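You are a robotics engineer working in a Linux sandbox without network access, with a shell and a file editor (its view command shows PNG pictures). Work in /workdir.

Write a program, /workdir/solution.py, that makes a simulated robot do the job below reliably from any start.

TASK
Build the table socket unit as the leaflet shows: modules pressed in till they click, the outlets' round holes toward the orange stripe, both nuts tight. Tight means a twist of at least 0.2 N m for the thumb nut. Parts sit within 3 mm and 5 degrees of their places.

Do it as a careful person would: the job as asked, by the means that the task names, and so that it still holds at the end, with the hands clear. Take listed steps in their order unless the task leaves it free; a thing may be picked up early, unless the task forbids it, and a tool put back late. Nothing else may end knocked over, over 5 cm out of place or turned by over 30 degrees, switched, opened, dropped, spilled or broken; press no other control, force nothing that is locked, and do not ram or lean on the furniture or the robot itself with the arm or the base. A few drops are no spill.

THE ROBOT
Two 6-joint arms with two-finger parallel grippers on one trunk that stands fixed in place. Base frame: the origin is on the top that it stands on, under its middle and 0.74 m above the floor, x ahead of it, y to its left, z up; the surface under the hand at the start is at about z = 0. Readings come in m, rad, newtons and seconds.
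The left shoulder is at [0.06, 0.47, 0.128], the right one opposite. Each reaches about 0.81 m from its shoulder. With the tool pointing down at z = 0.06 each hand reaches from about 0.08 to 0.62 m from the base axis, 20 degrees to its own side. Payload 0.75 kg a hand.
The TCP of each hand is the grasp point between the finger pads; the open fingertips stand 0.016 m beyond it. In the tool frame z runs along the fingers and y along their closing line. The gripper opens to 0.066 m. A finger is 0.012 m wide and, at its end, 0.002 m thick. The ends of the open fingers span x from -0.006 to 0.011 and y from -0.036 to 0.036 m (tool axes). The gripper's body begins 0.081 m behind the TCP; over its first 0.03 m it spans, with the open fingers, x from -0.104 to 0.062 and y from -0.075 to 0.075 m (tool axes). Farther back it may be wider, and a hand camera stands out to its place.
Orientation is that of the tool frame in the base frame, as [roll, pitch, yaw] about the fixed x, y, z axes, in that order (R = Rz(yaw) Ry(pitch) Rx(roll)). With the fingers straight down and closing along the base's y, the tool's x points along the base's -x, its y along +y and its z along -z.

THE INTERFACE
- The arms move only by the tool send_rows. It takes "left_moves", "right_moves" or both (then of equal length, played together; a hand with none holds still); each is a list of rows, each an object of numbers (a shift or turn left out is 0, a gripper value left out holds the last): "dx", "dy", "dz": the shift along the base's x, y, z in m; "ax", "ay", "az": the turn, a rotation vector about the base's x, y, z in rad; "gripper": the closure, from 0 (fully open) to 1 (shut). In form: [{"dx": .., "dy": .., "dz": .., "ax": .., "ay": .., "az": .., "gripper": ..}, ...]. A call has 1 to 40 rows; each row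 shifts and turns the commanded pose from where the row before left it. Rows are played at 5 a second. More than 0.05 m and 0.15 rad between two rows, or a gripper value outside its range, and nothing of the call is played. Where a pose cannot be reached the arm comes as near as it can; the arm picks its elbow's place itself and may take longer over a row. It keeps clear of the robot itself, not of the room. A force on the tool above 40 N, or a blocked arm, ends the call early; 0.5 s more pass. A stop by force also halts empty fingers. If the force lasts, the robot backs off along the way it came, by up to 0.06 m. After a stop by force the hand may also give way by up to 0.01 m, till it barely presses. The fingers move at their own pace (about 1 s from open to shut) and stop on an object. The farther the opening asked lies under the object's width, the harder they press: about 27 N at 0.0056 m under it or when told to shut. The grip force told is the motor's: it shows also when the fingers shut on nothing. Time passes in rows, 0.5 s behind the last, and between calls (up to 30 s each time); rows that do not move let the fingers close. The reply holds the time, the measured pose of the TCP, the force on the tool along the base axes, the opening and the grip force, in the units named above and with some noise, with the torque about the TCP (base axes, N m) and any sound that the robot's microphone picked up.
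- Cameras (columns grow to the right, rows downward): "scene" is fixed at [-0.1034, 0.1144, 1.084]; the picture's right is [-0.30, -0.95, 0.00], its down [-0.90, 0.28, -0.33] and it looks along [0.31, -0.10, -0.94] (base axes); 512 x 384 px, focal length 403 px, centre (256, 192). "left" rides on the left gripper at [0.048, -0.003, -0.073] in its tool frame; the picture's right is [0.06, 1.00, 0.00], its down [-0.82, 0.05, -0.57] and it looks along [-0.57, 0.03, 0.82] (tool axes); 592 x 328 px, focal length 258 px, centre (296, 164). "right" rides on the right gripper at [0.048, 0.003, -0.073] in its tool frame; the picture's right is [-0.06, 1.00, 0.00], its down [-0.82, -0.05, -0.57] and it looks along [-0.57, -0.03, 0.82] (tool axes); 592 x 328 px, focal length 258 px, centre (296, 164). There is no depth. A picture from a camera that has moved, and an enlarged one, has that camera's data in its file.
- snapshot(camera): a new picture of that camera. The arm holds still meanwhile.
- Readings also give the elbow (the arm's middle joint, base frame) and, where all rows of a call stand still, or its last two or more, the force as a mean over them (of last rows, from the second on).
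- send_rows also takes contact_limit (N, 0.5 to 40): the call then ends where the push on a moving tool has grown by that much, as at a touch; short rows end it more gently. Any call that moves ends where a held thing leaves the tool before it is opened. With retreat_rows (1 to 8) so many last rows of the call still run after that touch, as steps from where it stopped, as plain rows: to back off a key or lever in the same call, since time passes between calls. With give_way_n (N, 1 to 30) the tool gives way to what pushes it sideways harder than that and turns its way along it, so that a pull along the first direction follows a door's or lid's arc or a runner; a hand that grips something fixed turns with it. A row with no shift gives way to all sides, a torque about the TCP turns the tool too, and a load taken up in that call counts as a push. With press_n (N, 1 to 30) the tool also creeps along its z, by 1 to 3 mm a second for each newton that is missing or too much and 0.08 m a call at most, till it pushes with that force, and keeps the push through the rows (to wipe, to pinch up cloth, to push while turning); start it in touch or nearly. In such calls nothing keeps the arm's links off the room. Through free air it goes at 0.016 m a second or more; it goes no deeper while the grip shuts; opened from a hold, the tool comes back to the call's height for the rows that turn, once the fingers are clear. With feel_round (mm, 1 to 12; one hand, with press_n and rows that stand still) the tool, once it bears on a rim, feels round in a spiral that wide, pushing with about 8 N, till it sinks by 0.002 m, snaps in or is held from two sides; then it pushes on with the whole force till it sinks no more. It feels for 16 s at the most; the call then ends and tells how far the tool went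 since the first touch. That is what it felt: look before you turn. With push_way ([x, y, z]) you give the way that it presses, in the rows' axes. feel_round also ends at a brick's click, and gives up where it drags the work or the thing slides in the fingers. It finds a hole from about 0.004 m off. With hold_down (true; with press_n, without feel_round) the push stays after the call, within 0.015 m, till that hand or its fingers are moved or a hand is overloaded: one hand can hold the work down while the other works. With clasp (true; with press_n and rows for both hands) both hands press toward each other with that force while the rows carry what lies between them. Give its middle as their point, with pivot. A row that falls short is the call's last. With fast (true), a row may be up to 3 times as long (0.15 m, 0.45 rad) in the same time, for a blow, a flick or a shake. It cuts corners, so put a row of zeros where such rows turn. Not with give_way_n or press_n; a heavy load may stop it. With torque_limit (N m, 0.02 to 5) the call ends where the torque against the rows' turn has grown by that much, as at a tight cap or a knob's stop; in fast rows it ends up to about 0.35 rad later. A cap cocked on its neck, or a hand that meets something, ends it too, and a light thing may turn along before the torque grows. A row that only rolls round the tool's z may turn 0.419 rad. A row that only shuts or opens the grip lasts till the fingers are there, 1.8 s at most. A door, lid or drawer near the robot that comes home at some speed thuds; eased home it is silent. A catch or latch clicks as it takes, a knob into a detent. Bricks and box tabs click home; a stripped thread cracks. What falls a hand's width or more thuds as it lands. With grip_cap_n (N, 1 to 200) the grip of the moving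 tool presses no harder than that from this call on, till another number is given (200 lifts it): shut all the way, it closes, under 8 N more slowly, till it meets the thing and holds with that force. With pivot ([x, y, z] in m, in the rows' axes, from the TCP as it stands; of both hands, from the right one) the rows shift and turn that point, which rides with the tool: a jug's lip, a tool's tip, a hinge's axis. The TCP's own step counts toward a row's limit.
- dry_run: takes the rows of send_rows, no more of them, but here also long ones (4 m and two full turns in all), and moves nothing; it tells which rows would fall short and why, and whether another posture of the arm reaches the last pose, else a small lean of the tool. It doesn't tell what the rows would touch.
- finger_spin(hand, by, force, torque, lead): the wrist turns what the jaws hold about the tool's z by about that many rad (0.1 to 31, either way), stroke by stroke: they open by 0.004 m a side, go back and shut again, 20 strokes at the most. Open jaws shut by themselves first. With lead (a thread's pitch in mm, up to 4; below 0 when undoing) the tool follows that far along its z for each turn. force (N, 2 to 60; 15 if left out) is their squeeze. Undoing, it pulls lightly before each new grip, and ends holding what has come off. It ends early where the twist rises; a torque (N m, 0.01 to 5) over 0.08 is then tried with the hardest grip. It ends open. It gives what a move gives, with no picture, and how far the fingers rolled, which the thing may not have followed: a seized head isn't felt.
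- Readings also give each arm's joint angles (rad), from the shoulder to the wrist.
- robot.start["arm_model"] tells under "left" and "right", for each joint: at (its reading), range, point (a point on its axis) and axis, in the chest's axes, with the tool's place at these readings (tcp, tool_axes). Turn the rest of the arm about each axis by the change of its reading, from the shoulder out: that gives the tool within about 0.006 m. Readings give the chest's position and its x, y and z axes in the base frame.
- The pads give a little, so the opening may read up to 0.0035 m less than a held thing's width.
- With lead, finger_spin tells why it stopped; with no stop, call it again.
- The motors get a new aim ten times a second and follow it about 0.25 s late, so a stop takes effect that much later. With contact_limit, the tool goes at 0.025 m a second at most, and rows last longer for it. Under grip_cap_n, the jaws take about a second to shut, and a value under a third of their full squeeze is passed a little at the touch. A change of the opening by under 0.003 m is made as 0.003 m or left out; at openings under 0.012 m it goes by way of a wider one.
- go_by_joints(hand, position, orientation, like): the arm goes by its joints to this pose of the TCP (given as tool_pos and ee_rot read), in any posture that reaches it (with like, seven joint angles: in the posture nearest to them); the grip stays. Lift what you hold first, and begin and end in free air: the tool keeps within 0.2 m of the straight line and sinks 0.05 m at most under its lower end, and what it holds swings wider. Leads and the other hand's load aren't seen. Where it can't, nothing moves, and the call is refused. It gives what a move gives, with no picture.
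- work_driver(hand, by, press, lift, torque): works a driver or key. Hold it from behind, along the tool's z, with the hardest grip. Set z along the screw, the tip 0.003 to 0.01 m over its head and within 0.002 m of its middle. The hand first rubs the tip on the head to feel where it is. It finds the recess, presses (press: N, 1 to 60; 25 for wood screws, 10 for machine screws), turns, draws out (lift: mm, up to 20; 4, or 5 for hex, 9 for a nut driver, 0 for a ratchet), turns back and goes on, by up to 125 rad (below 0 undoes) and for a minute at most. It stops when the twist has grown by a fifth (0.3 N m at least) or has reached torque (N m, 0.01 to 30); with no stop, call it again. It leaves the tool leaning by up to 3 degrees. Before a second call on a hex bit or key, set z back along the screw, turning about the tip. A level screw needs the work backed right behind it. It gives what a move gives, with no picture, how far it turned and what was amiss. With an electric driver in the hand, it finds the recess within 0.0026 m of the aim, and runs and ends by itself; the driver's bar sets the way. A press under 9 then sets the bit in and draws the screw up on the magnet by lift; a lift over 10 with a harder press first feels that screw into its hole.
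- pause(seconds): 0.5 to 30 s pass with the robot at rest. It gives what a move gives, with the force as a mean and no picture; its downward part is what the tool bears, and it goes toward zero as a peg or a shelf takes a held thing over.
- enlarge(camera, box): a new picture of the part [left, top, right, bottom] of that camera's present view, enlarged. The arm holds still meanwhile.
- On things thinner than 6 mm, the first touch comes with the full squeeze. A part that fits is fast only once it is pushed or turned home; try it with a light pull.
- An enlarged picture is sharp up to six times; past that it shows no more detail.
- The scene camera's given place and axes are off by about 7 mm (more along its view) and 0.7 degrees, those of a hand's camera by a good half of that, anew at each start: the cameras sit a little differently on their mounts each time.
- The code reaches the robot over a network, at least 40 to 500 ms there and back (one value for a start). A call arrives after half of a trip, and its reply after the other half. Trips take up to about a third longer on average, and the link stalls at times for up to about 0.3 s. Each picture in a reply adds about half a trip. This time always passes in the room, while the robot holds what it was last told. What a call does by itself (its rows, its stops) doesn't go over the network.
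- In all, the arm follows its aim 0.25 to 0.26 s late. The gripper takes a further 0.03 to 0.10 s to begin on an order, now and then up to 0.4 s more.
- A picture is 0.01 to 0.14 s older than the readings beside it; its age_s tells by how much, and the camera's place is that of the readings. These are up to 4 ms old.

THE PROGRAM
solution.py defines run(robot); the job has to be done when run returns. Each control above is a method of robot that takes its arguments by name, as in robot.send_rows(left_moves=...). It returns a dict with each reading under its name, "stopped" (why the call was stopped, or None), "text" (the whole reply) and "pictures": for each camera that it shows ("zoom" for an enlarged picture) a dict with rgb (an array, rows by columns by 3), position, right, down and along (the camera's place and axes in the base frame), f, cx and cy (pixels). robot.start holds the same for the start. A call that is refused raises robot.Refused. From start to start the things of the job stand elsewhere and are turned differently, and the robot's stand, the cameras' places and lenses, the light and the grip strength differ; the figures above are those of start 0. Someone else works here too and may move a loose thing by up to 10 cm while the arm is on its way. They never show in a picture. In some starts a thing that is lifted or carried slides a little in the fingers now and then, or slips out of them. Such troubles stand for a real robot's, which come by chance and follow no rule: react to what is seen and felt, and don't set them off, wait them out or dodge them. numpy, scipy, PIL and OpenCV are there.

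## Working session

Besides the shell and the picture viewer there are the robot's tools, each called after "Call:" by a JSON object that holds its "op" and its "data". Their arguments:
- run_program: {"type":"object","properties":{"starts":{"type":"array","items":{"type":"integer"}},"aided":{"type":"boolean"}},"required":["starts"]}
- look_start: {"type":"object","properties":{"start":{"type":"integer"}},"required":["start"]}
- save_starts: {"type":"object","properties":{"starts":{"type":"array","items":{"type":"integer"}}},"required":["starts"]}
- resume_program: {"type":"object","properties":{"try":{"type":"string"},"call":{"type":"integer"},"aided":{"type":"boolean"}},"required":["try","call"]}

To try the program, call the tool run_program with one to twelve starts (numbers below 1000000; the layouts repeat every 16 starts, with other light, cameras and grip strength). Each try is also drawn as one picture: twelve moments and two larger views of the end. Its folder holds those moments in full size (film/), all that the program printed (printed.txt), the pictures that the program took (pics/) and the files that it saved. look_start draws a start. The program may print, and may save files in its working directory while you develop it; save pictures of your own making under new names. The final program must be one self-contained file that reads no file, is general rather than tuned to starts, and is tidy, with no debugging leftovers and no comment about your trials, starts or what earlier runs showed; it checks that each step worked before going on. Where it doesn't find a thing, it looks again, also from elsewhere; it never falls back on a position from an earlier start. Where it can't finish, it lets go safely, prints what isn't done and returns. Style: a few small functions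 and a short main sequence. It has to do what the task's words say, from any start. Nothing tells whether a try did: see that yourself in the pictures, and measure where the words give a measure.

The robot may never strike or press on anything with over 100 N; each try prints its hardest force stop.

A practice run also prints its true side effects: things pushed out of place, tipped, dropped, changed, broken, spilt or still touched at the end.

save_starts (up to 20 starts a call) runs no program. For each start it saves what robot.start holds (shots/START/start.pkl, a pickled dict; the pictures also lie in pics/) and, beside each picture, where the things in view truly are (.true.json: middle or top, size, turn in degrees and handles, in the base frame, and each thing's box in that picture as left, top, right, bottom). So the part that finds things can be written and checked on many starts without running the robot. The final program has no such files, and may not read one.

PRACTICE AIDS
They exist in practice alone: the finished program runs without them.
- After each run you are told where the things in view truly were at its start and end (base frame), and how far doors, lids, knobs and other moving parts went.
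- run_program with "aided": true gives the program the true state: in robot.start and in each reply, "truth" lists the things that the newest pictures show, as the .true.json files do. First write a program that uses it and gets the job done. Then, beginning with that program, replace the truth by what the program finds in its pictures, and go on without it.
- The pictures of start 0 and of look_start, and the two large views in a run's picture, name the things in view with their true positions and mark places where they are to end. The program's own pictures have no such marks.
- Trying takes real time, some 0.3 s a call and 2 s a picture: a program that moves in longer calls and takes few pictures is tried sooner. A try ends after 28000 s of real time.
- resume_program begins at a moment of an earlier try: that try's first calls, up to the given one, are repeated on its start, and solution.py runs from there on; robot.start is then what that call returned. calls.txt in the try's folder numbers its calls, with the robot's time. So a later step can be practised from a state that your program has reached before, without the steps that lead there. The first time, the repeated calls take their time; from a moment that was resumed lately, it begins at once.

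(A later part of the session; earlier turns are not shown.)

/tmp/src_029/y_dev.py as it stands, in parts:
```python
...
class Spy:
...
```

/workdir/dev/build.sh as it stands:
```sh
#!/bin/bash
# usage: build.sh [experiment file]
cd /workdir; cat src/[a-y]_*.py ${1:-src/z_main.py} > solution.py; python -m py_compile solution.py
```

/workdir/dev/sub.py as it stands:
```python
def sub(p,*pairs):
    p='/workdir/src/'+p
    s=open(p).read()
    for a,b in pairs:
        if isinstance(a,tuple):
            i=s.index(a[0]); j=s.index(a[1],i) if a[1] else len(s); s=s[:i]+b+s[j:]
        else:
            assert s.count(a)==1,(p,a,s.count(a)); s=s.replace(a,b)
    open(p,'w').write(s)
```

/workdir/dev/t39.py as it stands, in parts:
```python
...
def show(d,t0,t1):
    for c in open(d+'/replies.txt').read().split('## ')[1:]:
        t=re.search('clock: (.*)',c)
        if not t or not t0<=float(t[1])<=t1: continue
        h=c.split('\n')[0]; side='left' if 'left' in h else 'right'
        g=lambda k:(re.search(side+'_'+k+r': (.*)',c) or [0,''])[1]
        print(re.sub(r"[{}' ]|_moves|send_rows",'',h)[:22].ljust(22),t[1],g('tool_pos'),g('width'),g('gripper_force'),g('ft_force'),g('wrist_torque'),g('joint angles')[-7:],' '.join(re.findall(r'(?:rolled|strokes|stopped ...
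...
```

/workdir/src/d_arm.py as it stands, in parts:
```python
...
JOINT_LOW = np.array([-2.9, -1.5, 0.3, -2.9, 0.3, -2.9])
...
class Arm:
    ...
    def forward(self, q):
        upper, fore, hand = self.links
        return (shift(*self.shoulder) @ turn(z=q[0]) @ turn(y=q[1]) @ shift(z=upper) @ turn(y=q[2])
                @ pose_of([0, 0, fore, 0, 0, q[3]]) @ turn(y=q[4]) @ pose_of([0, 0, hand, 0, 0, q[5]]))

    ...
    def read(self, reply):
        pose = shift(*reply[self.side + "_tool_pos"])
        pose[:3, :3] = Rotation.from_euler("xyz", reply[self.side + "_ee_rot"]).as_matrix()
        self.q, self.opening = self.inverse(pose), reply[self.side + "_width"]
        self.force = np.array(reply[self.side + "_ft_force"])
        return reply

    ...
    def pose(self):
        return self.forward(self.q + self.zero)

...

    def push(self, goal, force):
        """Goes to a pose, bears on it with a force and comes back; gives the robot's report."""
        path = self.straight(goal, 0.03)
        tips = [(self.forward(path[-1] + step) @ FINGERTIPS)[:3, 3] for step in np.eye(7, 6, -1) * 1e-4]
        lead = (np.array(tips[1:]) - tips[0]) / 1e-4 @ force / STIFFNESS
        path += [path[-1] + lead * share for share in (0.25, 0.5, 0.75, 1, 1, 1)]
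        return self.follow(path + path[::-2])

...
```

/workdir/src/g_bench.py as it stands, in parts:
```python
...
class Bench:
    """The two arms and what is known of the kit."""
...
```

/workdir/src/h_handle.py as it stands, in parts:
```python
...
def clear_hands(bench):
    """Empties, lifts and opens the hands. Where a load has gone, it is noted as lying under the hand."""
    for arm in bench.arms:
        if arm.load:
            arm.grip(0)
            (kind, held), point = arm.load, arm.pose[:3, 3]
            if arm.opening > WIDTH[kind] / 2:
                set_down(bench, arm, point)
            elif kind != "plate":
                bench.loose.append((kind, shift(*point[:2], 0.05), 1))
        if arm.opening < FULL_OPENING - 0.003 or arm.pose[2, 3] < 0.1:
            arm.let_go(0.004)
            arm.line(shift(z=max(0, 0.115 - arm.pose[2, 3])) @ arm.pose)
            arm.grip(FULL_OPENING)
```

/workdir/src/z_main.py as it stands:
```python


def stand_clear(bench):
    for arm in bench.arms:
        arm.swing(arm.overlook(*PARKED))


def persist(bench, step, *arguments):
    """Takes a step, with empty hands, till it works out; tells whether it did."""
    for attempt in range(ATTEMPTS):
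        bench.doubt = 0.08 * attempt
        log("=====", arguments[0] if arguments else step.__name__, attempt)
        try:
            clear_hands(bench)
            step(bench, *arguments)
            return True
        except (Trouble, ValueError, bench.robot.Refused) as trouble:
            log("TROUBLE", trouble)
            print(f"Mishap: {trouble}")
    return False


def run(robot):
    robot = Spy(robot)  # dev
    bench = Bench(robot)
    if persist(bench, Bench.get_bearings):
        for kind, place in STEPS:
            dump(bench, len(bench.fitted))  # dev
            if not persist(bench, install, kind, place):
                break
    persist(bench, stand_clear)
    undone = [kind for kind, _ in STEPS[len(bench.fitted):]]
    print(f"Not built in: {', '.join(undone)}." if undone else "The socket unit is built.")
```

```bash
cd /workdir && cat > /tmp/ed.py <<'F'
exec(open('dev/sub.py').read())
sub('d_arm.py',
 ('''        self.force = np.array(reply[self.side + "_ft_force"])
''','''        self.readings = list(reply[self.side + "_joint angles"])
'''),
 ('''    def push(self, goal, force):''','''    def bend_elbow(self):
        """Draws the hand up and in by the joints, since rows may bend a straight elbow the wrong way."""
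        pose, self.lag = self.forward(self.q + [0, -0.3, 0.5, 0, -0.2, 0]), np.zeros(6)
        self.read(self.robot.go_by_joints(hand=self.side, position=pose[:3, 3].tolist(), like=self.readings,
                                          orientation=Rotation.from_matrix(pose[:3, :3]).as_euler("xyz").tolist()))

    def push(self, goal, force):'''))
sub('h_handle.py',
 ('''    for arm in bench.arms:
        if arm.load:
''','''    for arm in bench.arms:
        if arm.q[2] < JOINT_LOW[2]:
            arm.bend_elbow()
        if arm.load:
'''))
F
grep -n "\.force" src/*.py; python /tmp/ed.py; sed -n '1,/^def run/p' src/z_main.py > dev/e_elbow.py; cat >> dev/e_elbow.py <<'F'
    robot = Spy(robot)
    bench = Bench(robot)
    print(bench.arms[0].q, bench.arms[0].readings, robot.start['left_tool_pos'])
    if robot.start['left_joint angles'][3] < .2:
        clear_hands(bench); print('bent', bench.arms[0].readings, show(bench.arms[0].pose))
        stand_clear(bench); print('parked', bench.arms[0].readings)
        a = bench.arms[0]
        a.read(robot.go_by_joints(hand='left', position=robot.start['left_tool_pos'], orientation=robot.start['left_ee_rot'], like=robot.start['left_joint angles'])); a.lag*=0
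        print('back', a.readings)
        try: stand_clear(bench)
        except Trouble as t: print(t)
        print('stuck?', a.readings)
    print(persist(bench, stand_clear), [a.readings for a in bench.arms])
F
bash dev/build.sh dev/e_elbow.py
```

```text
src/d_arm.py:92:        self.force = np.array(reply[self.side + "_ft_force"])
```

Call:
{"op": "run_program", "data": {"starts": [204,348,1,304], "aided": true}}

```text
start 204: the program crashed; ended at 7 s after 2 calls; force stops 0; side effects: none; picture: runs/041_start204/film.png
truly, at the start (base frame, m): socket housing middle [0.259, -0.074, 0.038], turned -89.0 degrees; face plate middle [0.42, -0.07, 0.03], turned -89.0 degrees; fuse module middle [0.474, -0.383, 0.027], turned 87.0 degrees; outlet module middle [0.457, 0.239, 0.027], turned 76.0 degrees; outlet module middle [0.358, -0.26, 0.027], turned -125.0 degrees; outlet module middle [0.181, 0.306, 0.025], turned -63.0 degrees; charger module middle [0.242, -0.285, 0.027], turned 6.0 degrees; video module middle [0.21, 0.118, 0.027], turned -5.0 degrees; network module middle [0.317, 0.137, 0.027], turned -103.0 degrees; audio module middle [0.393, -0.431, 0.027], turned 125.0 degrees; thumb nut middle [0.406, 0.16, 0.018], turned -89.0 degrees; thumb nut middle [0.388, -0.366, 0.018], turned 128.0 degrees; socket kit board middle [0.337, -0.072, 0.009], turned -89.0 degrees; socket unit leaflet middle [0.617, -0.054, 0.133], turned -89.0 degrees
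truly, at the end (base frame, m): socket housing middle [0.259, -0.074, 0.038], turned -89.0 degrees; face plate middle [0.42, -0.07, 0.03], turned -89.0 degrees; fuse module middle [0.474, -0.383, 0.027], turned 87.0 degrees; outlet module middle [0.457, 0.239, 0.027], turned 76.0 degrees; outlet module middle [0.358, -0.26, 0.027], turned -125.0 degrees; outlet module middle [0.181, 0.306, 0.025], turned -63.0 degrees; charger module middle [0.242, -0.285, 0.027], turned 6.0 degrees; video module middle [0.21, 0.118, 0.027], turned -5.0 degrees; network module middle [0.317, 0.137, 0.027], turned -103.0 degrees; audio module middle [0.393, -0.431, 0.027], turned 125.0 degrees; thumb nut middle [0.406, 0.16, 0.018], turned -89.0 degrees; thumb nut middle [0.388, -0.366, 0.018], turned 128.0 degrees; socket kit board middle [0.337, -0.072, 0.009], turned -89.0 degrees; socket unit leaflet middle [0.617, -0.054, 0.133], turned -89.0 degrees
[-1.12  1.03  0.04 -0.    2.08 -1.11] [1.117, 0.867, 0.0, 0.168, 0.003, 2.122, 1.114] [0.2884, 0.0004, 0.2301]
bent [1.117, 0.913, 0.0, 0.035, 0.003, 2.21, 1.114] [ 284.9     7.4   239.5    -0.42 -179.48   -1.22]
Traceback (most recent call last):
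  File "solution.py", line 1295, in run
    stand_clear(bench); print('parked', bench.arms[0].readings)
    ~~~~~~~~~~~^^^^^^^
  File "solution.py", line 1271, in stand_clear
    arm.swing(arm.overlook(*PARKED))
    ~~~~~~~~~^^^^^^^^^^^^^^^^^^^^^^^
  File "solution.py", line 484, in swing
    self.follow(path + [end], rest=2)
    ~~~~~~~~~~~^^^^^^^^^^^^^^^^^^^^^^
  File "solution.py", line 460, in follow
    report = "\n".join(self.send(rows[first:first + 40])["text"] for first in range(0, len(rows), 40))
  File "solution.py", line 460, in <genexpr>
    report = "\n".join(self.send(rows[first:first + 40])["text"] for first in range(0, len(rows), 40))
                       ~~~~~~~~~^^^^^^^^^^^^^^^^^^^^^^^^
  File "solution.py", line 447, in send
    raise Trouble(reply["stopped"])
<run_path>.Trouble: stopped in row 17 (left hand): the arm was blocked; the commanded pose is now the measured one

start 348: the program ran to its end; ended at 8 s after 3 calls; force stops 0; side effects: none; picture: runs/041_start348/film.png
truly, at the start (base frame, m): socket housing middle [0.259, -0.074, 0.038], turned -89.0 degrees; face plate middle [0.42, -0.07, 0.03], turned -89.0 degrees; fuse module middle [0.474, -0.383, 0.027], turned 87.0 degrees; outlet module middle [0.457, 0.239, 0.027], turned 76.0 degrees; outlet module middle [0.358, -0.26, 0.027], turned -125.0 degrees; charger module middle [0.242, -0.285, 0.027], turned 6.0 degrees; video module middle [0.21, 0.118, 0.027], turned -5.0 degrees; network module middle [0.317, 0.137, 0.027], turned -103.0 degrees; audio module middle [0.393, -0.431, 0.027], turned 125.0 degrees; thumb nut middle [0.406, 0.16, 0.018], turned -89.0 degrees; thumb nut middle [0.388, -0.366, 0.018], turned 128.0 degrees; socket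 kit board middle [0.337, -0.072, 0.009], turned -89.0 degrees; socket unit leaflet middle [0.617, -0.054, 0.133], turned -89.0 degrees
truly, at the end (base frame, m): socket housing middle [0.259, -0.074, 0.038], turned -89.0 degrees; face plate middle [0.42, -0.07, 0.03], turned -89.0 degrees; fuse module middle [0.474, -0.383, 0.027], turned 87.0 degrees; outlet module middle [0.457, 0.239, 0.027], turned 76.0 degrees; outlet module middle [0.358, -0.26, 0.027], turned -125.0 degrees; outlet module middle [0.181, 0.306, 0.025], turned -63.0 degrees; charger module middle [0.242, -0.285, 0.027], turned 6.0 degrees; video module middle [0.21, 0.118, 0.027], turned -5.0 degrees; network module middle [0.317, 0.137, 0.027], turned -103.0 degrees; audio module middle [0.393, -0.431, 0.027], turned 125.0 degrees; thumb nut middle [0.406, 0.16, 0.018], turned -89.0 degrees; thumb nut middle [0.388, -0.366, 0.018], turned 128.0 degrees
[-1.1   0.91  0.17 -0.    2.08 -1.1 ] [1.1, 0.716, 0.0, 0.361, 0.002, 2.082, 1.094] [0.2875, 0.0224, 0.2581]
True [[0.045, -0.234, 0.0, 1.728, 0.04, 1.894, 0.058], [0.058, -0.23, 0.0, 1.77, 0.026, 1.857, 0.066]]

start 1: the program ran to its end; ended at 8 s after 3 calls; force stops 0; side effects: none; picture: runs/041_start1/film.png
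truly, at the start (base frame, m): socket housing middle [0.262, 0.022, 0.038], turned -90.0 degrees; face plate middle [0.423, 0.022, 0.03], turned -90.0 degrees; fuse module middle [0.22, -0.251, 0.027], turned -9.0 degrees; outlet module middle [0.252, 0.215, 0.027], turned 115.0 degrees; outlet module middle [0.325, -0.188, 0.027], turned -98.0 degrees; outlet module middle [0.432, 0.32, 0.027], turned 67.0 degrees; charger module middle [0.449, -0.305, 0.027], turned 69.0 degrees; video module middle [0.278, 0.401, 0.025], turned -75.0 degrees; network module middle [0.325, 0.232, 0.027], turned -104.0 degrees; audio module middle [0.332, -0.298, 0.027], turned 113.0 degrees; thumb nut middle [0.345, 0.367, 0.018], turned 105.0 degrees; thumb nut middle [0.468, -0.201, 0.018], turned 53.0 degrees; socket kit board middle [0.34, 0.022, 0.009], turned -90.0 degrees; socket unit leaflet middle [0.616, 0.045, 0.133], turned -89.0 degrees
truly, at the end (base frame, m): socket housing middle [0.262, 0.022, 0.038], turned -90.0 degrees; face plate middle [0.423, 0.022, 0.03], turned -90.0 degrees; fuse module middle [0.22, -0.251, 0.027], turned -9.0 degrees; outlet module middle [0.252, 0.215, 0.027], turned 115.0 degrees; outlet module middle [0.325, -0.188, 0.027], turned -98.0 degrees; outlet module middle [0.432, 0.32, 0.027], turned 67.0 degrees; charger module middle [0.449, -0.305, 0.027], turned 69.0 degrees; video module middle [0.278, 0.401, 0.025], turned -75.0 degrees; network module middle [0.325, 0.232, 0.027], turned -104.0 degrees; audio module middle [0.332, -0.298, 0.027], turned 113.0 degrees; thumb nut middle [0.345, 0.367, 0.018], turned 105.0 degrees; thumb nut middle [0.468, -0.201, 0.018], turned 53.0 degrees
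[-0.98  0.96  0.17 -0.    2.03 -0.97] [0.976, 0.768, 0.0, 0.361, 0.0, 2.03, 0.97] [0.3507, 0.0402, 0.2307]
True [[0.04, -0.237, 0.0, 1.738, 0.042, 1.881, 0.056], [0.061, -0.229, 0.0, 1.765, 0.023, 1.855, 0.068]]

start 304: the program ran to its end; ended at 8 s after 3 calls; force stops 0; side effects: none; picture: runs/041_start304/film.png
truly, at the start (base frame, m): socket housing middle [0.212, -0.028, 0.038], turned -90.0 degrees; face plate middle [0.373, -0.028, 0.03], turned -90.0 degrees; fuse module middle [0.35, -0.365, 0.027], turned 158.0 degrees; outlet module middle [0.197, 0.269, 0.027], turned -39.0 degrees; outlet module middle [0.275, -0.238, 0.027], turned -98.0 degrees; outlet module middle [0.217, 0.353, 0.024], turned -162.0 degrees; charger module middle [0.132, -0.287, 0.025], turned 176.0 degrees; video module middle [0.318, 0.31, 0.027], turned 109.0 degrees; network module middle [0.323, 0.183, 0.027], turned -136.0 degrees; audio module middle [0.244, -0.384, 0.027], turned 99.0 degrees; thumb nut middle [0.131, 0.259, 0.014], turned 167.0 degrees; thumb nut middle [0.439, -0.274, 0.018], turned -166.0 degrees; socket kit board middle [0.29, -0.028, 0.009], turned -90.0 degrees; socket unit leaflet middle [0.559, -0.018, 0.133], turned -91.0 degrees
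truly, at the end (base frame, m): socket housing middle [0.212, -0.028, 0.038], turned -90.0 degrees; face plate middle [0.373, -0.028, 0.03], turned -90.0 degrees; fuse module middle [0.35, -0.365, 0.027], turned 158.0 degrees; outlet module middle [0.197, 0.269, 0.027], turned -39.0 degrees; outlet module middle [0.275, -0.238, 0.027], turned -98.0 degrees; outlet module middle [0.217, 0.353, 0.024], turned -162.0 degrees; charger module middle [0.132, -0.287, 0.025], turned 176.0 degrees; video module middle [0.318, 0.31, 0.027], turned 109.0 degrees; network module middle [0.323, 0.183, 0.027], turned -136.0 degrees; audio module middle [0.244, -0.384, 0.027], turned 99.0 degrees; thumb nut middle [0.131, 0.259, 0.014], turned 167.0 degrees; thumb nut middle [0.439, -0.274, 0.018], turned -166.0 degrees
[-1.11  0.9   0.29 -0.    1.97 -1.11] [1.11, 0.703, 0.0, 0.485, 0.002, 1.97, 1.105] [0.2883, 0.0089, 0.2304]
True [[0.038, -0.223, 0.0, 1.724, 0.04, 1.89, 0.054], [0.07, -0.23, 0.0, 1.761, 0.026, 1.861, 0.075]]
```

```bash
cd /workdir && cat > /tmp/ed.py <<'F'
exec(open('dev/sub.py').read())
sub('d_arm.py',
 (('''        pose, self.lag = self.forward(self.q + [0, -0.3''','''    def push(self, goal, force):'''),
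 '''        bend, self.lag = np.array([0, -0.52, 0.8, 0, -0.28, 0]), np.zeros(6)
        pose, like = self.forward(self.q + bend), self.readings + np.insert(bend, 2, 0)
        self.read(self.robot.go_by_joints(hand=self.side, position=pose[:3, 3].tolist(), like=like.tolist(),
                                          orientation=Rotation.from_matrix(pose[:3, :3]).as_euler("xyz").tolist()))

'''),
 ('''self.readings = list(reply''','''self.readings = np.array(reply'''))
F
python /tmp/ed.py; sed -n '/def bend_elbow/,/def push/p' src/d_arm.py; bash dev/build.sh dev/e_elbow.py
```

```text
    def bend_elbow(self):
        """Draws the hand up and in by the joints, since rows may bend a straight elbow the wrong way."""
        bend, self.lag = np.array([0, -0.52, 0.8, 0, -0.28, 0]), np.zeros(6)
        pose, like = self.forward(self.q + bend), self.readings + np.insert(bend, 2, 0)
        self.read(self.robot.go_by_joints(hand=self.side, position=pose[:3, 3].tolist(), like=like.tolist(),
                                          orientation=Rotation.from_matrix(pose[:3, :3]).as_euler("xyz").tolist()))

    def push(self, goal, force):
```

Call:
{"op": "run_program", "data": {"starts": [204,348], "aided": true}}

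```text
start 204: the program crashed; ended at 7 s after 2 calls; force stops 0; side effects: none; picture: runs/042_start204/film.png
truly, at the start (base frame, m): socket housing middle [0.259, -0.074, 0.038], turned -89.0 degrees; face plate middle [0.42, -0.07, 0.03], turned -89.0 degrees; fuse module middle [0.474, -0.383, 0.027], turned 87.0 degrees; outlet module middle [0.457, 0.239, 0.027], turned 76.0 degrees; outlet module middle [0.358, -0.26, 0.027], turned -125.0 degrees; outlet module middle [0.181, 0.306, 0.025], turned -63.0 degrees; charger module middle [0.242, -0.285, 0.027], turned 6.0 degrees; video module middle [0.21, 0.118, 0.027], turned -5.0 degrees; network module middle [0.317, 0.137, 0.027], turned -103.0 degrees; audio module middle [0.393, -0.431, 0.027], turned 125.0 degrees; thumb nut middle [0.406, 0.16, 0.018], turned -89.0 degrees; thumb nut middle [0.388, -0.366, 0.018], turned 128.0 degrees; socket kit board middle [0.337, -0.072, 0.009], turned -89.0 degrees; socket unit leaflet middle [0.617, -0.054, 0.133], turned -89.0 degrees
truly, at the end (base frame, m): socket housing middle [0.259, -0.074, 0.038], turned -89.0 degrees; face plate middle [0.42, -0.07, 0.03], turned -89.0 degrees; fuse module middle [0.474, -0.383, 0.027], turned 87.0 degrees; outlet module middle [0.457, 0.239, 0.027], turned 76.0 degrees; outlet module middle [0.358, -0.26, 0.027], turned -125.0 degrees; outlet module middle [0.181, 0.306, 0.025], turned -63.0 degrees; charger module middle [0.242, -0.285, 0.027], turned 6.0 degrees; video module middle [0.21, 0.118, 0.027], turned -5.0 degrees; network module middle [0.317, 0.137, 0.027], turned -103.0 degrees; audio module middle [0.393, -0.431, 0.027], turned 125.0 degrees; thumb nut middle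 [0.406, 0.16, 0.018], turned -89.0 degrees; thumb nut middle [0.388, -0.366, 0.018], turned 128.0 degrees; socket kit board middle [0.337, -0.072, 0.009], turned -89.0 degrees; socket unit leaflet middle [0.617, -0.054, 0.133], turned -89.0 degrees
[-1.12  1.03  0.04 -0.    2.08 -1.11] [1.12 0.87 0.   0.17 0.   2.12 1.11] [0.2884, 0.0004, 0.2301]
bent [1.12 0.9  0.   0.04 0.   2.21 1.11] [ 284.4     8.8   246.1    -0.32 -179.77   -0.14]
Traceback (most recent call last):
  File "solution.py", line 1296, in run
    stand_clear(bench); print('parked', bench.arms[0].readings)
    ~~~~~~~~~~~^^^^^^^
  File "solution.py", line 1272, in stand_clear
    arm.swing(arm.overlook(*PARKED))
    ~~~~~~~~~^^^^^^^^^^^^^^^^^^^^^^^
  File "solution.py", line 484, in swing
    self.follow(path + [end], rest=2)
    ~~~~~~~~~~~^^^^^^^^^^^^^^^^^^^^^^
  File "solution.py", line 460, in follow
    report = "\n".join(self.send(rows[first:first + 40])["text"] for first in range(0, len(rows), 40))
  File "solution.py", line 460, in <genexpr>
    report = "\n".join(self.send(rows[first:first + 40])["text"] for first in range(0, len(rows), 40))
                       ~~~~~~~~~^^^^^^^^^^^^^^^^^^^^^^^^
  File "solution.py", line 447, in send
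    raise Trouble(reply["stopped"])
<run_path>.Trouble: stopped in row 17 (left hand): the arm was blocked; the commanded pose is now the measured one

start 348: the program ran to its end; ended at 8 s after 3 calls; force stops 0; side effects: none; picture: runs/042_start348/film.png
truly, at the start (base frame, m): socket housing middle [0.259, -0.074, 0.038], turned -89.0 degrees; face plate middle [0.42, -0.07, 0.03], turned -89.0 degrees; fuse module middle [0.474, -0.383, 0.027], turned 87.0 degrees; outlet module middle [0.457, 0.239, 0.027], turned 76.0 degrees; outlet module middle [0.358, -0.26, 0.027], turned -125.0 degrees; charger module middle [0.242, -0.285, 0.027], turned 6.0 degrees; video module middle [0.21, 0.118, 0.027], turned -5.0 degrees; network module middle [0.317, 0.137, 0.027], turned -103.0 degrees; audio module middle [0.393, -0.431, 0.027], turned 125.0 degrees; thumb nut middle [0.406, 0.16, 0.018], turned -89.0 degrees; thumb nut middle [0.388, -0.366, 0.018], turned 128.0 degrees; socket kit board middle [0.337, -0.072, 0.009], turned -89.0 degrees; socket unit leaflet middle [0.617, -0.054, 0.133], turned -89.0 degrees
truly, at the end (base frame, m): socket housing middle [0.259, -0.074, 0.038], turned -89.0 degrees; face plate middle [0.42, -0.07, 0.03], turned -89.0 degrees; fuse module middle [0.474, -0.383, 0.027], turned 87.0 degrees; outlet module middle [0.457, 0.239, 0.027], turned 76.0 degrees; outlet module middle [0.358, -0.26, 0.027], turned -125.0 degrees; outlet module middle [0.181, 0.306, 0.025], turned -63.0 degrees; charger module middle [0.242, -0.285, 0.027], turned 6.0 degrees; video module middle [0.21, 0.118, 0.027], turned -5.0 degrees; network module middle [0.317, 0.137, 0.027], turned -103.0 degrees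; audio module middle [0.393, -0.431, 0.027], turned 125.0 degrees; thumb nut middle [0.406, 0.16, 0.018], turned -89.0 degrees; thumb nut middle [0.388, -0.366, 0.018], turned 128.0 degrees
[-1.1   0.91  0.17 -0.    2.08 -1.1 ] [1.1  0.72 0.   0.36 0.   2.08 1.09] [0.2875, 0.0224, 0.2581]
True [array([ 0.04, -0.24,  0.  ,  1.75,  0.04,  1.88,  0.06]), array([ 0.06, -0.23,  0.  ,  1.77,  0.02,  1.86,  0.07])]
```

```bash
cd /workdir && ls runs | tail -8 && cat runs/042_start204/replies.txt | cut -c1-600 | head -80
```

```text
038_start215
038_start221
041_start1
041_start204
041_start304
041_start348
042_start204
042_start348
## 1 go_by_joints {'hand': 'left', 'position': [0.2516390006727232, 0.07571306360684643, 0.26083968921075373], 'like': [1.117, 0.347, 0.0, 0.9680000000000001, 0.003, 1.8419999999999999, 1.114], 'orientation': [3.1290793371740286, -0.008161996195393817, 3.1374804765168647]}
clock: 1.9
left_tool_pos: [0.2844, 0.0088, 0.2461]
left_ee_rot: [3.14, -0.004, 3.138]
left_ft_force: [1.8, -4.2, 4.1]
left_wrist_torque: [-0.09, -0.04, 0.01]
left_width: 0.066
left_gripper_force: 0.0
left_joint angles: [1.117, 0.901, 0.0, 0.035, 0.003, 2.21, 1.114]
left_elbow: [0.1791, 0.225, 0.2681]
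right_tool_pos: [0.2796, -0.3115, 0.3566]
right_ee_rot: [-3.133, -0.009, 3.141]
right_ft_force: [-0.9, -0.4, -0.9]
right_wrist_torque: [0.05, -0.03, 0.0]
right_width: 0.066
right_gripper_force: 0.0
right_joint angles: [0.625, -0.199, 0.0, 1.347, -0.002, 2.004, 0.623]
right_elbow: [0.0591, -0.47, 0.434]
chest position: [-0.0002, -0.0, 0.1281]
chest axes: [[1.0, 0.0, 0.0], [0.0, 1.0, 0.0], [0.0, 0.0, 1.0]]
## 2 send_rows {'left_moves': 17}
clock: 6.8
left_tool_pos: [0.321, 0.0308, 0.2541]
left_ee_rot: [-3.114, -0.023, -3.138]
left_ft_force: [0.4, -0.9, 0.8]
left_mean force: [0.78, -0.69, -1.77]
left_wrist_torque: [0.04, 0.01, -0.01]
left_width: 0.066
left_gripper_force: 0.0
left_joint angles: [1.021, 0.885, 0.0, 0.035, 0.044, 2.21, 1.051]
left_elbow: [0.201, 0.2399, 0.272]
right_tool_pos: [0.2797, -0.3115, 0.3568]
right_ee_rot: [-3.133, -0.009, 3.141]
right_ft_force: [0.4, -0.1, -0.4]
right_mean force: [-0.45, -0.01, -0.53]
right_wrist_torque: [0.05, -0.01, -0.02]
right_width: 0.066
right_gripper_force: 0.0
right_joint angles: [0.625, -0.197, 0.0, 1.347, -0.002, 2.004, 0.623]
right_elbow: [0.0599, -0.47, 0.4341]
left joints allow a turn about the tool's z of: [0.0, 0.0]
chest position: [-0.0002, -0.0, 0.1281]
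chest axes: [[1.0, 0.0, 0.0], [0.0, 1.0, 0.0], [0.0, 0.0, 1.0]]
stops so far: 1
stopped in row 17 (left hand): the arm was blocked; the commanded pose is now the measured one
```

```bash
cd /workdir && cat src/d_arm.py && cat dev/e_elbow.py && cat src/z_main.py
```

```text
# ---------------------------------------------------------------- moving

JOINT_LOW = np.array([-2.9, -1.5, 0.3, -2.9, 0.3, -2.9])
JOINT_HIGH = np.array([2.9, 1.35, 2.8, 2.9, 2.1, 2.9])
ELBOW_CRANK = 0.196                                       # the upper arm's angle to the line shoulder - elbow
HAND_CORNERS = np.array([*product((-104, -20, 62), (-75, 0, 75), (-81, -111)), (75, 0, -60), (0, 0, -200)]) * MM
STIFFNESS = np.array([200, 250, 300, 80, 80, 80])        # of the joints, in N m per rad
WALL_Y, WORK_TOP, CARRY_HEIGHT = -0.59, 0.05, 0.125
MAST_RADIUS, FOOT_RADIUS, FOOT_TOP = 0.04, 0.092, 0.182   # the camera's mast and the arm's own foot
LEANS = radians([0, 8, -8, 15, -15, 22, -22, 29, -29, 36, -36])
FULL_OPENING, FINGERTIPS = 66 * MM, shift(x=3.3 * MM, z=16 * MM)
ROW_KEYS = ("dx", "dy", "dz", "ax", "ay", "az")


def camera_pose(picture):
    pose = shift(*picture["position"])
    pose[:3, :3] = Rotation.from_matrix(np.array([picture[k] for k in ("right", "down", "along")]).T).as_matrix()
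    return pose


class Arm:
    """One arm with its gripper and camera. Poses in and out are true ones, not the motors' readings."""

    def __init__(self, robot, side):
        self.robot, self.side, self.outward = robot, side, 1 if side == "left" else -1
        model = robot.start["arm_model"][side]
        joints = np.array([*np.array(model["point"])[[1, 3, 5]], model["tcp"]]) + robot.start["chest position"]
        self.shoulder, self.links = joints[0], norm(np.diff(joints, axis=0), axis=1)
        self.zero, self.lag, self.leaflet = np.zeros(6), np.zeros(6), (0.5, 0.0)
        self.load = None                                  # kind and pose in the tool frame of what it holds
        self.read(robot.start)
        self.mount = self.rough_mount = inv(self.pose) @ camera_pose(robot.start["pictures"][side])

    def forward(self, q):
        upper, fore, hand = self.links
        return (shift(*self.shoulder) @ turn(z=q[0]) @ turn(y=q[1]) @ shift(z=upper) @ turn(y=q[2])
                @ pose_of([0, 0, fore, 0, 0, q[3]]) @ turn(y=q[4]) @ pose_of([0, 0, hand, 0, 0, q[5]]))

    def inverse(self, pose):
        """Joint angles for a tool pose, with the elbow up; the arm stretched where it is too far."""
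        upper, fore, hand = self.links
        x, y, z = wrist = pose[:3, 3] - hand * pose[:3, 2] - self.shoulder
        elbow = np.arccos(np.clip((wrist @ wrist - upper ** 2 - fore ** 2) / (2 * upper * fore), -1, 1))
        waist = np.arctan2(y, x)
        shoulder = np.arctan2(np.hypot(x, y), z) - np.arctan2(fore * np.sin(elbow), upper + fore * np.cos(elbow))
        rest = inv(turn(z=waist) @ turn(y=shoulder + elbow)) @ pose
        return np.array([waist, shoulder, elbow, np.arctan2(rest[1, 2], rest[0, 2]), tilt_of(rest),
                         np.arctan2(rest[2, 1], -rest[2, 0])])

    def slack(self, q):
        """How far friction keeps each joint behind its command; at the shoulder it grows with the reach."""
        reach = self.links[0] * np.sin(q[1]) + self.links[1] * np.sin(q[1] + q[2])
        return np.array([1.6, 26 * reach, 5.5, 1.8, 1.5, 1.5]) * 1e-3

    def wall_room(self, q):
        """Room between the wall and the elbow, which swings back when the hand works near the shoulder."""
        behind = self.links[0] * np.sin(ELBOW_CRANK - q[1]) + 0.02
        return self.shoulder[1] - behind * np.sin(q[0]) - 0.05 * np.cos(q[0]) - WALL_Y

    def off_wall(self, q, room):
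        """Joint angles with the tool moved ahead, if need be, till the elbow has this much room."""
        while self.wall_room(q) < room:
            q = self.inverse(shift(x=2 * MM) @ self.forward(q))
        return q

    def strain(self, pose, floor=WORK_TOP):
        """How cramped a tool pose is: 0 with room all round, 1 at a joint's end or against something."""
        q, (x, y, z) = self.inverse(pose), apply(pose, HAND_CORNERS).T
        gaps = [self.wall_room(q), y.min() - WALL_Y, z.min() - floor, np.hypot(x, y).min() - MAST_RADIUS,
                np.maximum(np.hypot(x - self.shoulder[0], y - self.shoulder[1]) - FOOT_RADIUS, z - FOOT_TOP).min(),
                np.maximum(self.leaflet[0] + 0.7 * z - x, abs(y - self.leaflet[1]) - 0.3).min()]
        room = np.r_[np.minimum(q - JOINT_LOW, JOINT_HIGH - q) / 0.25, np.array(gaps) / 0.02]
        return (np.maximum(1 - room, 0) ** 2).sum() + 3 * (self.wall_room(q) < 0)

    def aim(self, point, back, lean=None, roll=0.0):
        """A pose with the fingers pointing at a point from some way back; leaning, by default, no more than needed."""
        if lean is None:
            poses = [self.aim(point, back, lean, roll) for lean in LEANS]
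            return poses[np.argmin([self.strain(pose) + lean ** 2 for pose, lean in zip(poses, LEANS)])]
        outward = np.arctan2(*(point - self.shoulder)[1::-1])
        return shift(*point) @ turn(z=outward) @ turn(y=pi - lean) @ pose_of([0, 0, -back, 0, 0, roll])

    def overlook(self, x, aside, z, lean):
        """A pose over this arm's side of the table with the camera looking ahead."""
        return shift(x, aside * self.outward, z) @ turn(y=pi - lean)

    def read(self, reply):
        pose = shift(*reply[self.side + "_tool_pos"])
        pose[:3, :3] = Rotation.from_euler("xyz", reply[self.side + "_ee_rot"]).as_matrix()
        self.q, self.opening = self.inverse(pose), reply[self.side + "_width"]
        self.readings = np.array(reply[self.side + "_joint angles"])
        return reply

    @property
    def pose(self):
        return self.forward(self.q + self.zero)

    def look(self, at_fingers=False):
        picture = self.robot.snapshot(camera=self.side)["pictures"][self.side]
        return View(picture, self.pose @ self.mount, self.pose, None if at_fingers else self.opening)

    def send(self, rows, **options):
        reply = self.read(self.robot.send_rows(**{self.side + "_moves": rows}, **options))
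        if reply["stopped"]:
            self.lag = np.zeros(6)
            if not options or "left the tool" in reply["stopped"]:
                raise Trouble(reply["stopped"])
        return reply

    def follow(self, path, rest=1):
        """Goes through true joint angles, each command leading its joint by the friction's lag."""
        previous, command, rows = self.q, self.forward(self.q + self.lag), []
        for q in (self.off_wall(q, 0) - self.zero for q in path):
            self.lag = np.where(abs(q - previous) > 3e-4, np.sign(q - previous) * self.slack(q), self.lag)
            step = step_between(command, self.forward(q + self.lag))
            count = int(max(norm(step[:3]) / 0.049, norm(step[3:]) / 0.148)) + 1
            rows += [dict(zip(ROW_KEYS, (step / count).tolist()))] * count
            previous, command = q, self.forward(q + self.lag)
        rows += [{}] * rest
        report = "\n".join(self.send(rows[first:first + 40])["text"] for first in range(0, len(rows), 40))
        if distance(self.pose, self.forward(path[-1])) > 0.04:
            raise Trouble(f"the {self.side} arm fell short")
        return report

    def straight(self, goal, speed):
        start = self.pose
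        step = vector_of(inv(start) @ goal)
        count = int(max(norm(step[:3]) / speed, norm(step[3:]) / 0.5) * 5) + 1
        return [self.inverse(start @ pose_of(step * k / count)) for k in range(count + 1)]

    def line(self, goal, speed=0.1):
        self.follow(self.straight(goal, speed)[1:])

    def swing(self, goal):
        """Goes up to the carrying height, across by the joints and down to a pose."""
        start, end = self.q + self.zero, self.inverse(goal)
        count = int(max(abs(end - start).max() / 0.11, norm(step_between(self.pose, goal)[:3]) / 0.035)) + 1
        path = []
        for pose in map(self.forward, np.linspace(start, end, count + 1)):
            pose = shift(z=max(0, CARRY_HEIGHT - pose[2, 3])) @ pose
            while self.inverse(pose)[2] < JOINT_LOW[2] + 0.1:
                pose = shift(*(self.shoulder - pose[:3, 3])[:2] / 200) @ pose
            path.append(self.off_wall(self.inverse(pose), 0.01))
        self.follow(path + [end], rest=2)

    def bend_elbow(self):
        """Draws the hand up and in by the joints, since rows may bend a straight elbow the wrong way."""
        bend, self.lag = np.array([0, -0.52, 0.8, 0, -0.28, 0]), np.zeros(6)
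        pose, like = self.forward(self.q + bend), self.readings + np.insert(bend, 2, 0)
        self.read(self.robot.go_by_joints(hand=self.side, position=pose[:3, 3].tolist(), like=like.tolist(),
                                          orientation=Rotation.from_matrix(pose[:3, :3]).as_euler("xyz").tolist()))

    def push(self, goal, force):
        """Goes to a pose, bears on it with a force and comes back; gives the robot's report."""
        path = self.straight(goal, 0.03)
        tips = [(self.forward(path[-1] + step) @ FINGERTIPS)[:3, 3] for step in np.eye(7, 6, -1) * 1e-4]
        lead = (np.array(tips[1:]) - tips[0]) / 1e-4 @ force / STIFFNESS
        path += [path[-1] + lead * share for share in (0.25, 0.5, 0.75, 1, 1, 1)]
        return self.follow(path + path[::-2])

    def feel_in(self, way, force, radius):
        """Presses what it holds along a way and feels round for the opening."""
        reply = self.send([{}] * 2, press_n=force, push_way=way.tolist(), feel_round=radius)
        if not reply["stopped"]:
            self.send([dict(zip(ROW_KEYS, (way * MM).tolist()))] * 8, contact_limit=0.5)

    def spin(self, angle, torque):
        """Screws down what lies between the fingers, and ends with them open; tells whether it met the torque."""
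        self.load, self.lag = None, np.zeros(6)
        reply = self.read(self.robot.finger_spin(hand=self.side, by=float(angle), lead=THREAD_PITCH, torque=torque))
        return "rose to the torque" in reply["text"]

    def twist(self, torque):
        """Grips and turns in small steps, up to a torque; gives the most that the wrist felt twice in a row."""
        axis, felt, borne = self.pose[:3, 2], [0.0], 0.0
        self.grip(0)
        while borne < torque and len(felt) < (20 if borne > 0.1 else 5):
            reply = self.send([dict(zip(ROW_KEYS[3:], (0.02 * axis).tolist())), {}, {}])
            felt.append(-axis @ reply[self.side + "_wrist_torque"])
            borne = max(borne, min(felt[-2:]))
        log("   twist", np.array(felt))
        return borne

    def grip(self, opening):
        self.send([{"gripper": float(np.clip(1 - opening / FULL_OPENING, 0, 1))}])

    def let_go(self, margin):
        self.load = None
        self.grip(self.opening + margin)


def stand_clear(bench):
    for arm in bench.arms:
        arm.swing(arm.overlook(*PARKED))


def persist(bench, step, *arguments):
    """Takes a step, with empty hands, till it works out; tells whether it did."""
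    for attempt in range(ATTEMPTS):
        bench.doubt = 0.08 * attempt
        log("=====", arguments[0] if arguments else step.__name__, attempt)
        try:
            clear_hands(bench)
            step(bench, *arguments)
            return True
        except (Trouble, ValueError, bench.robot.Refused) as trouble:
            log("TROUBLE", trouble)
            print(f"Mishap: {trouble}")
    return False


def run(robot):
    robot = Spy(robot)
    bench = Bench(robot)
    print(bench.arms[0].q, bench.arms[0].readings, robot.start['left_tool_pos'])
    if robot.start['left_joint angles'][3] < .2:
        clear_hands(bench); print('bent', bench.arms[0].readings, show(bench.arms[0].pose))
        stand_clear(bench); print('parked', bench.arms[0].readings)
        a = bench.arms[0]
        a.read(robot.go_by_joints(hand='left', position=robot.start['left_tool_pos'], orientation=robot.start['left_ee_rot'], like=robot.start['left_joint angles'])); a.lag*=0
        print('back', a.readings)
        try: stand_clear(bench)
        except Trouble as t: print(t)
        print('stuck?', a.readings)
    print(persist(bench, stand_clear), [a.readings for a in bench.arms])


def stand_clear(bench):
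    for arm in bench.arms:
        arm.swing(arm.overlook(*PARKED))


def persist(bench, step, *arguments):
    """Takes a step, with empty hands, till it works out; tells whether it did."""
    for attempt in range(ATTEMPTS):
        bench.doubt = 0.08 * attempt
        log("=====", arguments[0] if arguments else step.__name__, attempt)
        try:
            clear_hands(bench)
            step(bench, *arguments)
            return True
        except (Trouble, ValueError, bench.robot.Refused) as trouble:
            log("TROUBLE", trouble)
            print(f"Mishap: {trouble}")
    return False


def run(robot):
    robot = Spy(robot)  # dev
    bench = Bench(robot)
    if persist(bench, Bench.get_bearings):
        for kind, place in STEPS:
            dump(bench, len(bench.fitted))  # dev
            if not persist(bench, install, kind, place):
                break
    persist(bench, stand_clear)
    undone = [kind for kind, _ in STEPS[len(bench.fitted):]]
    print(f"Not built in: {', '.join(undone)}." if undone else "The socket unit is built.")
```

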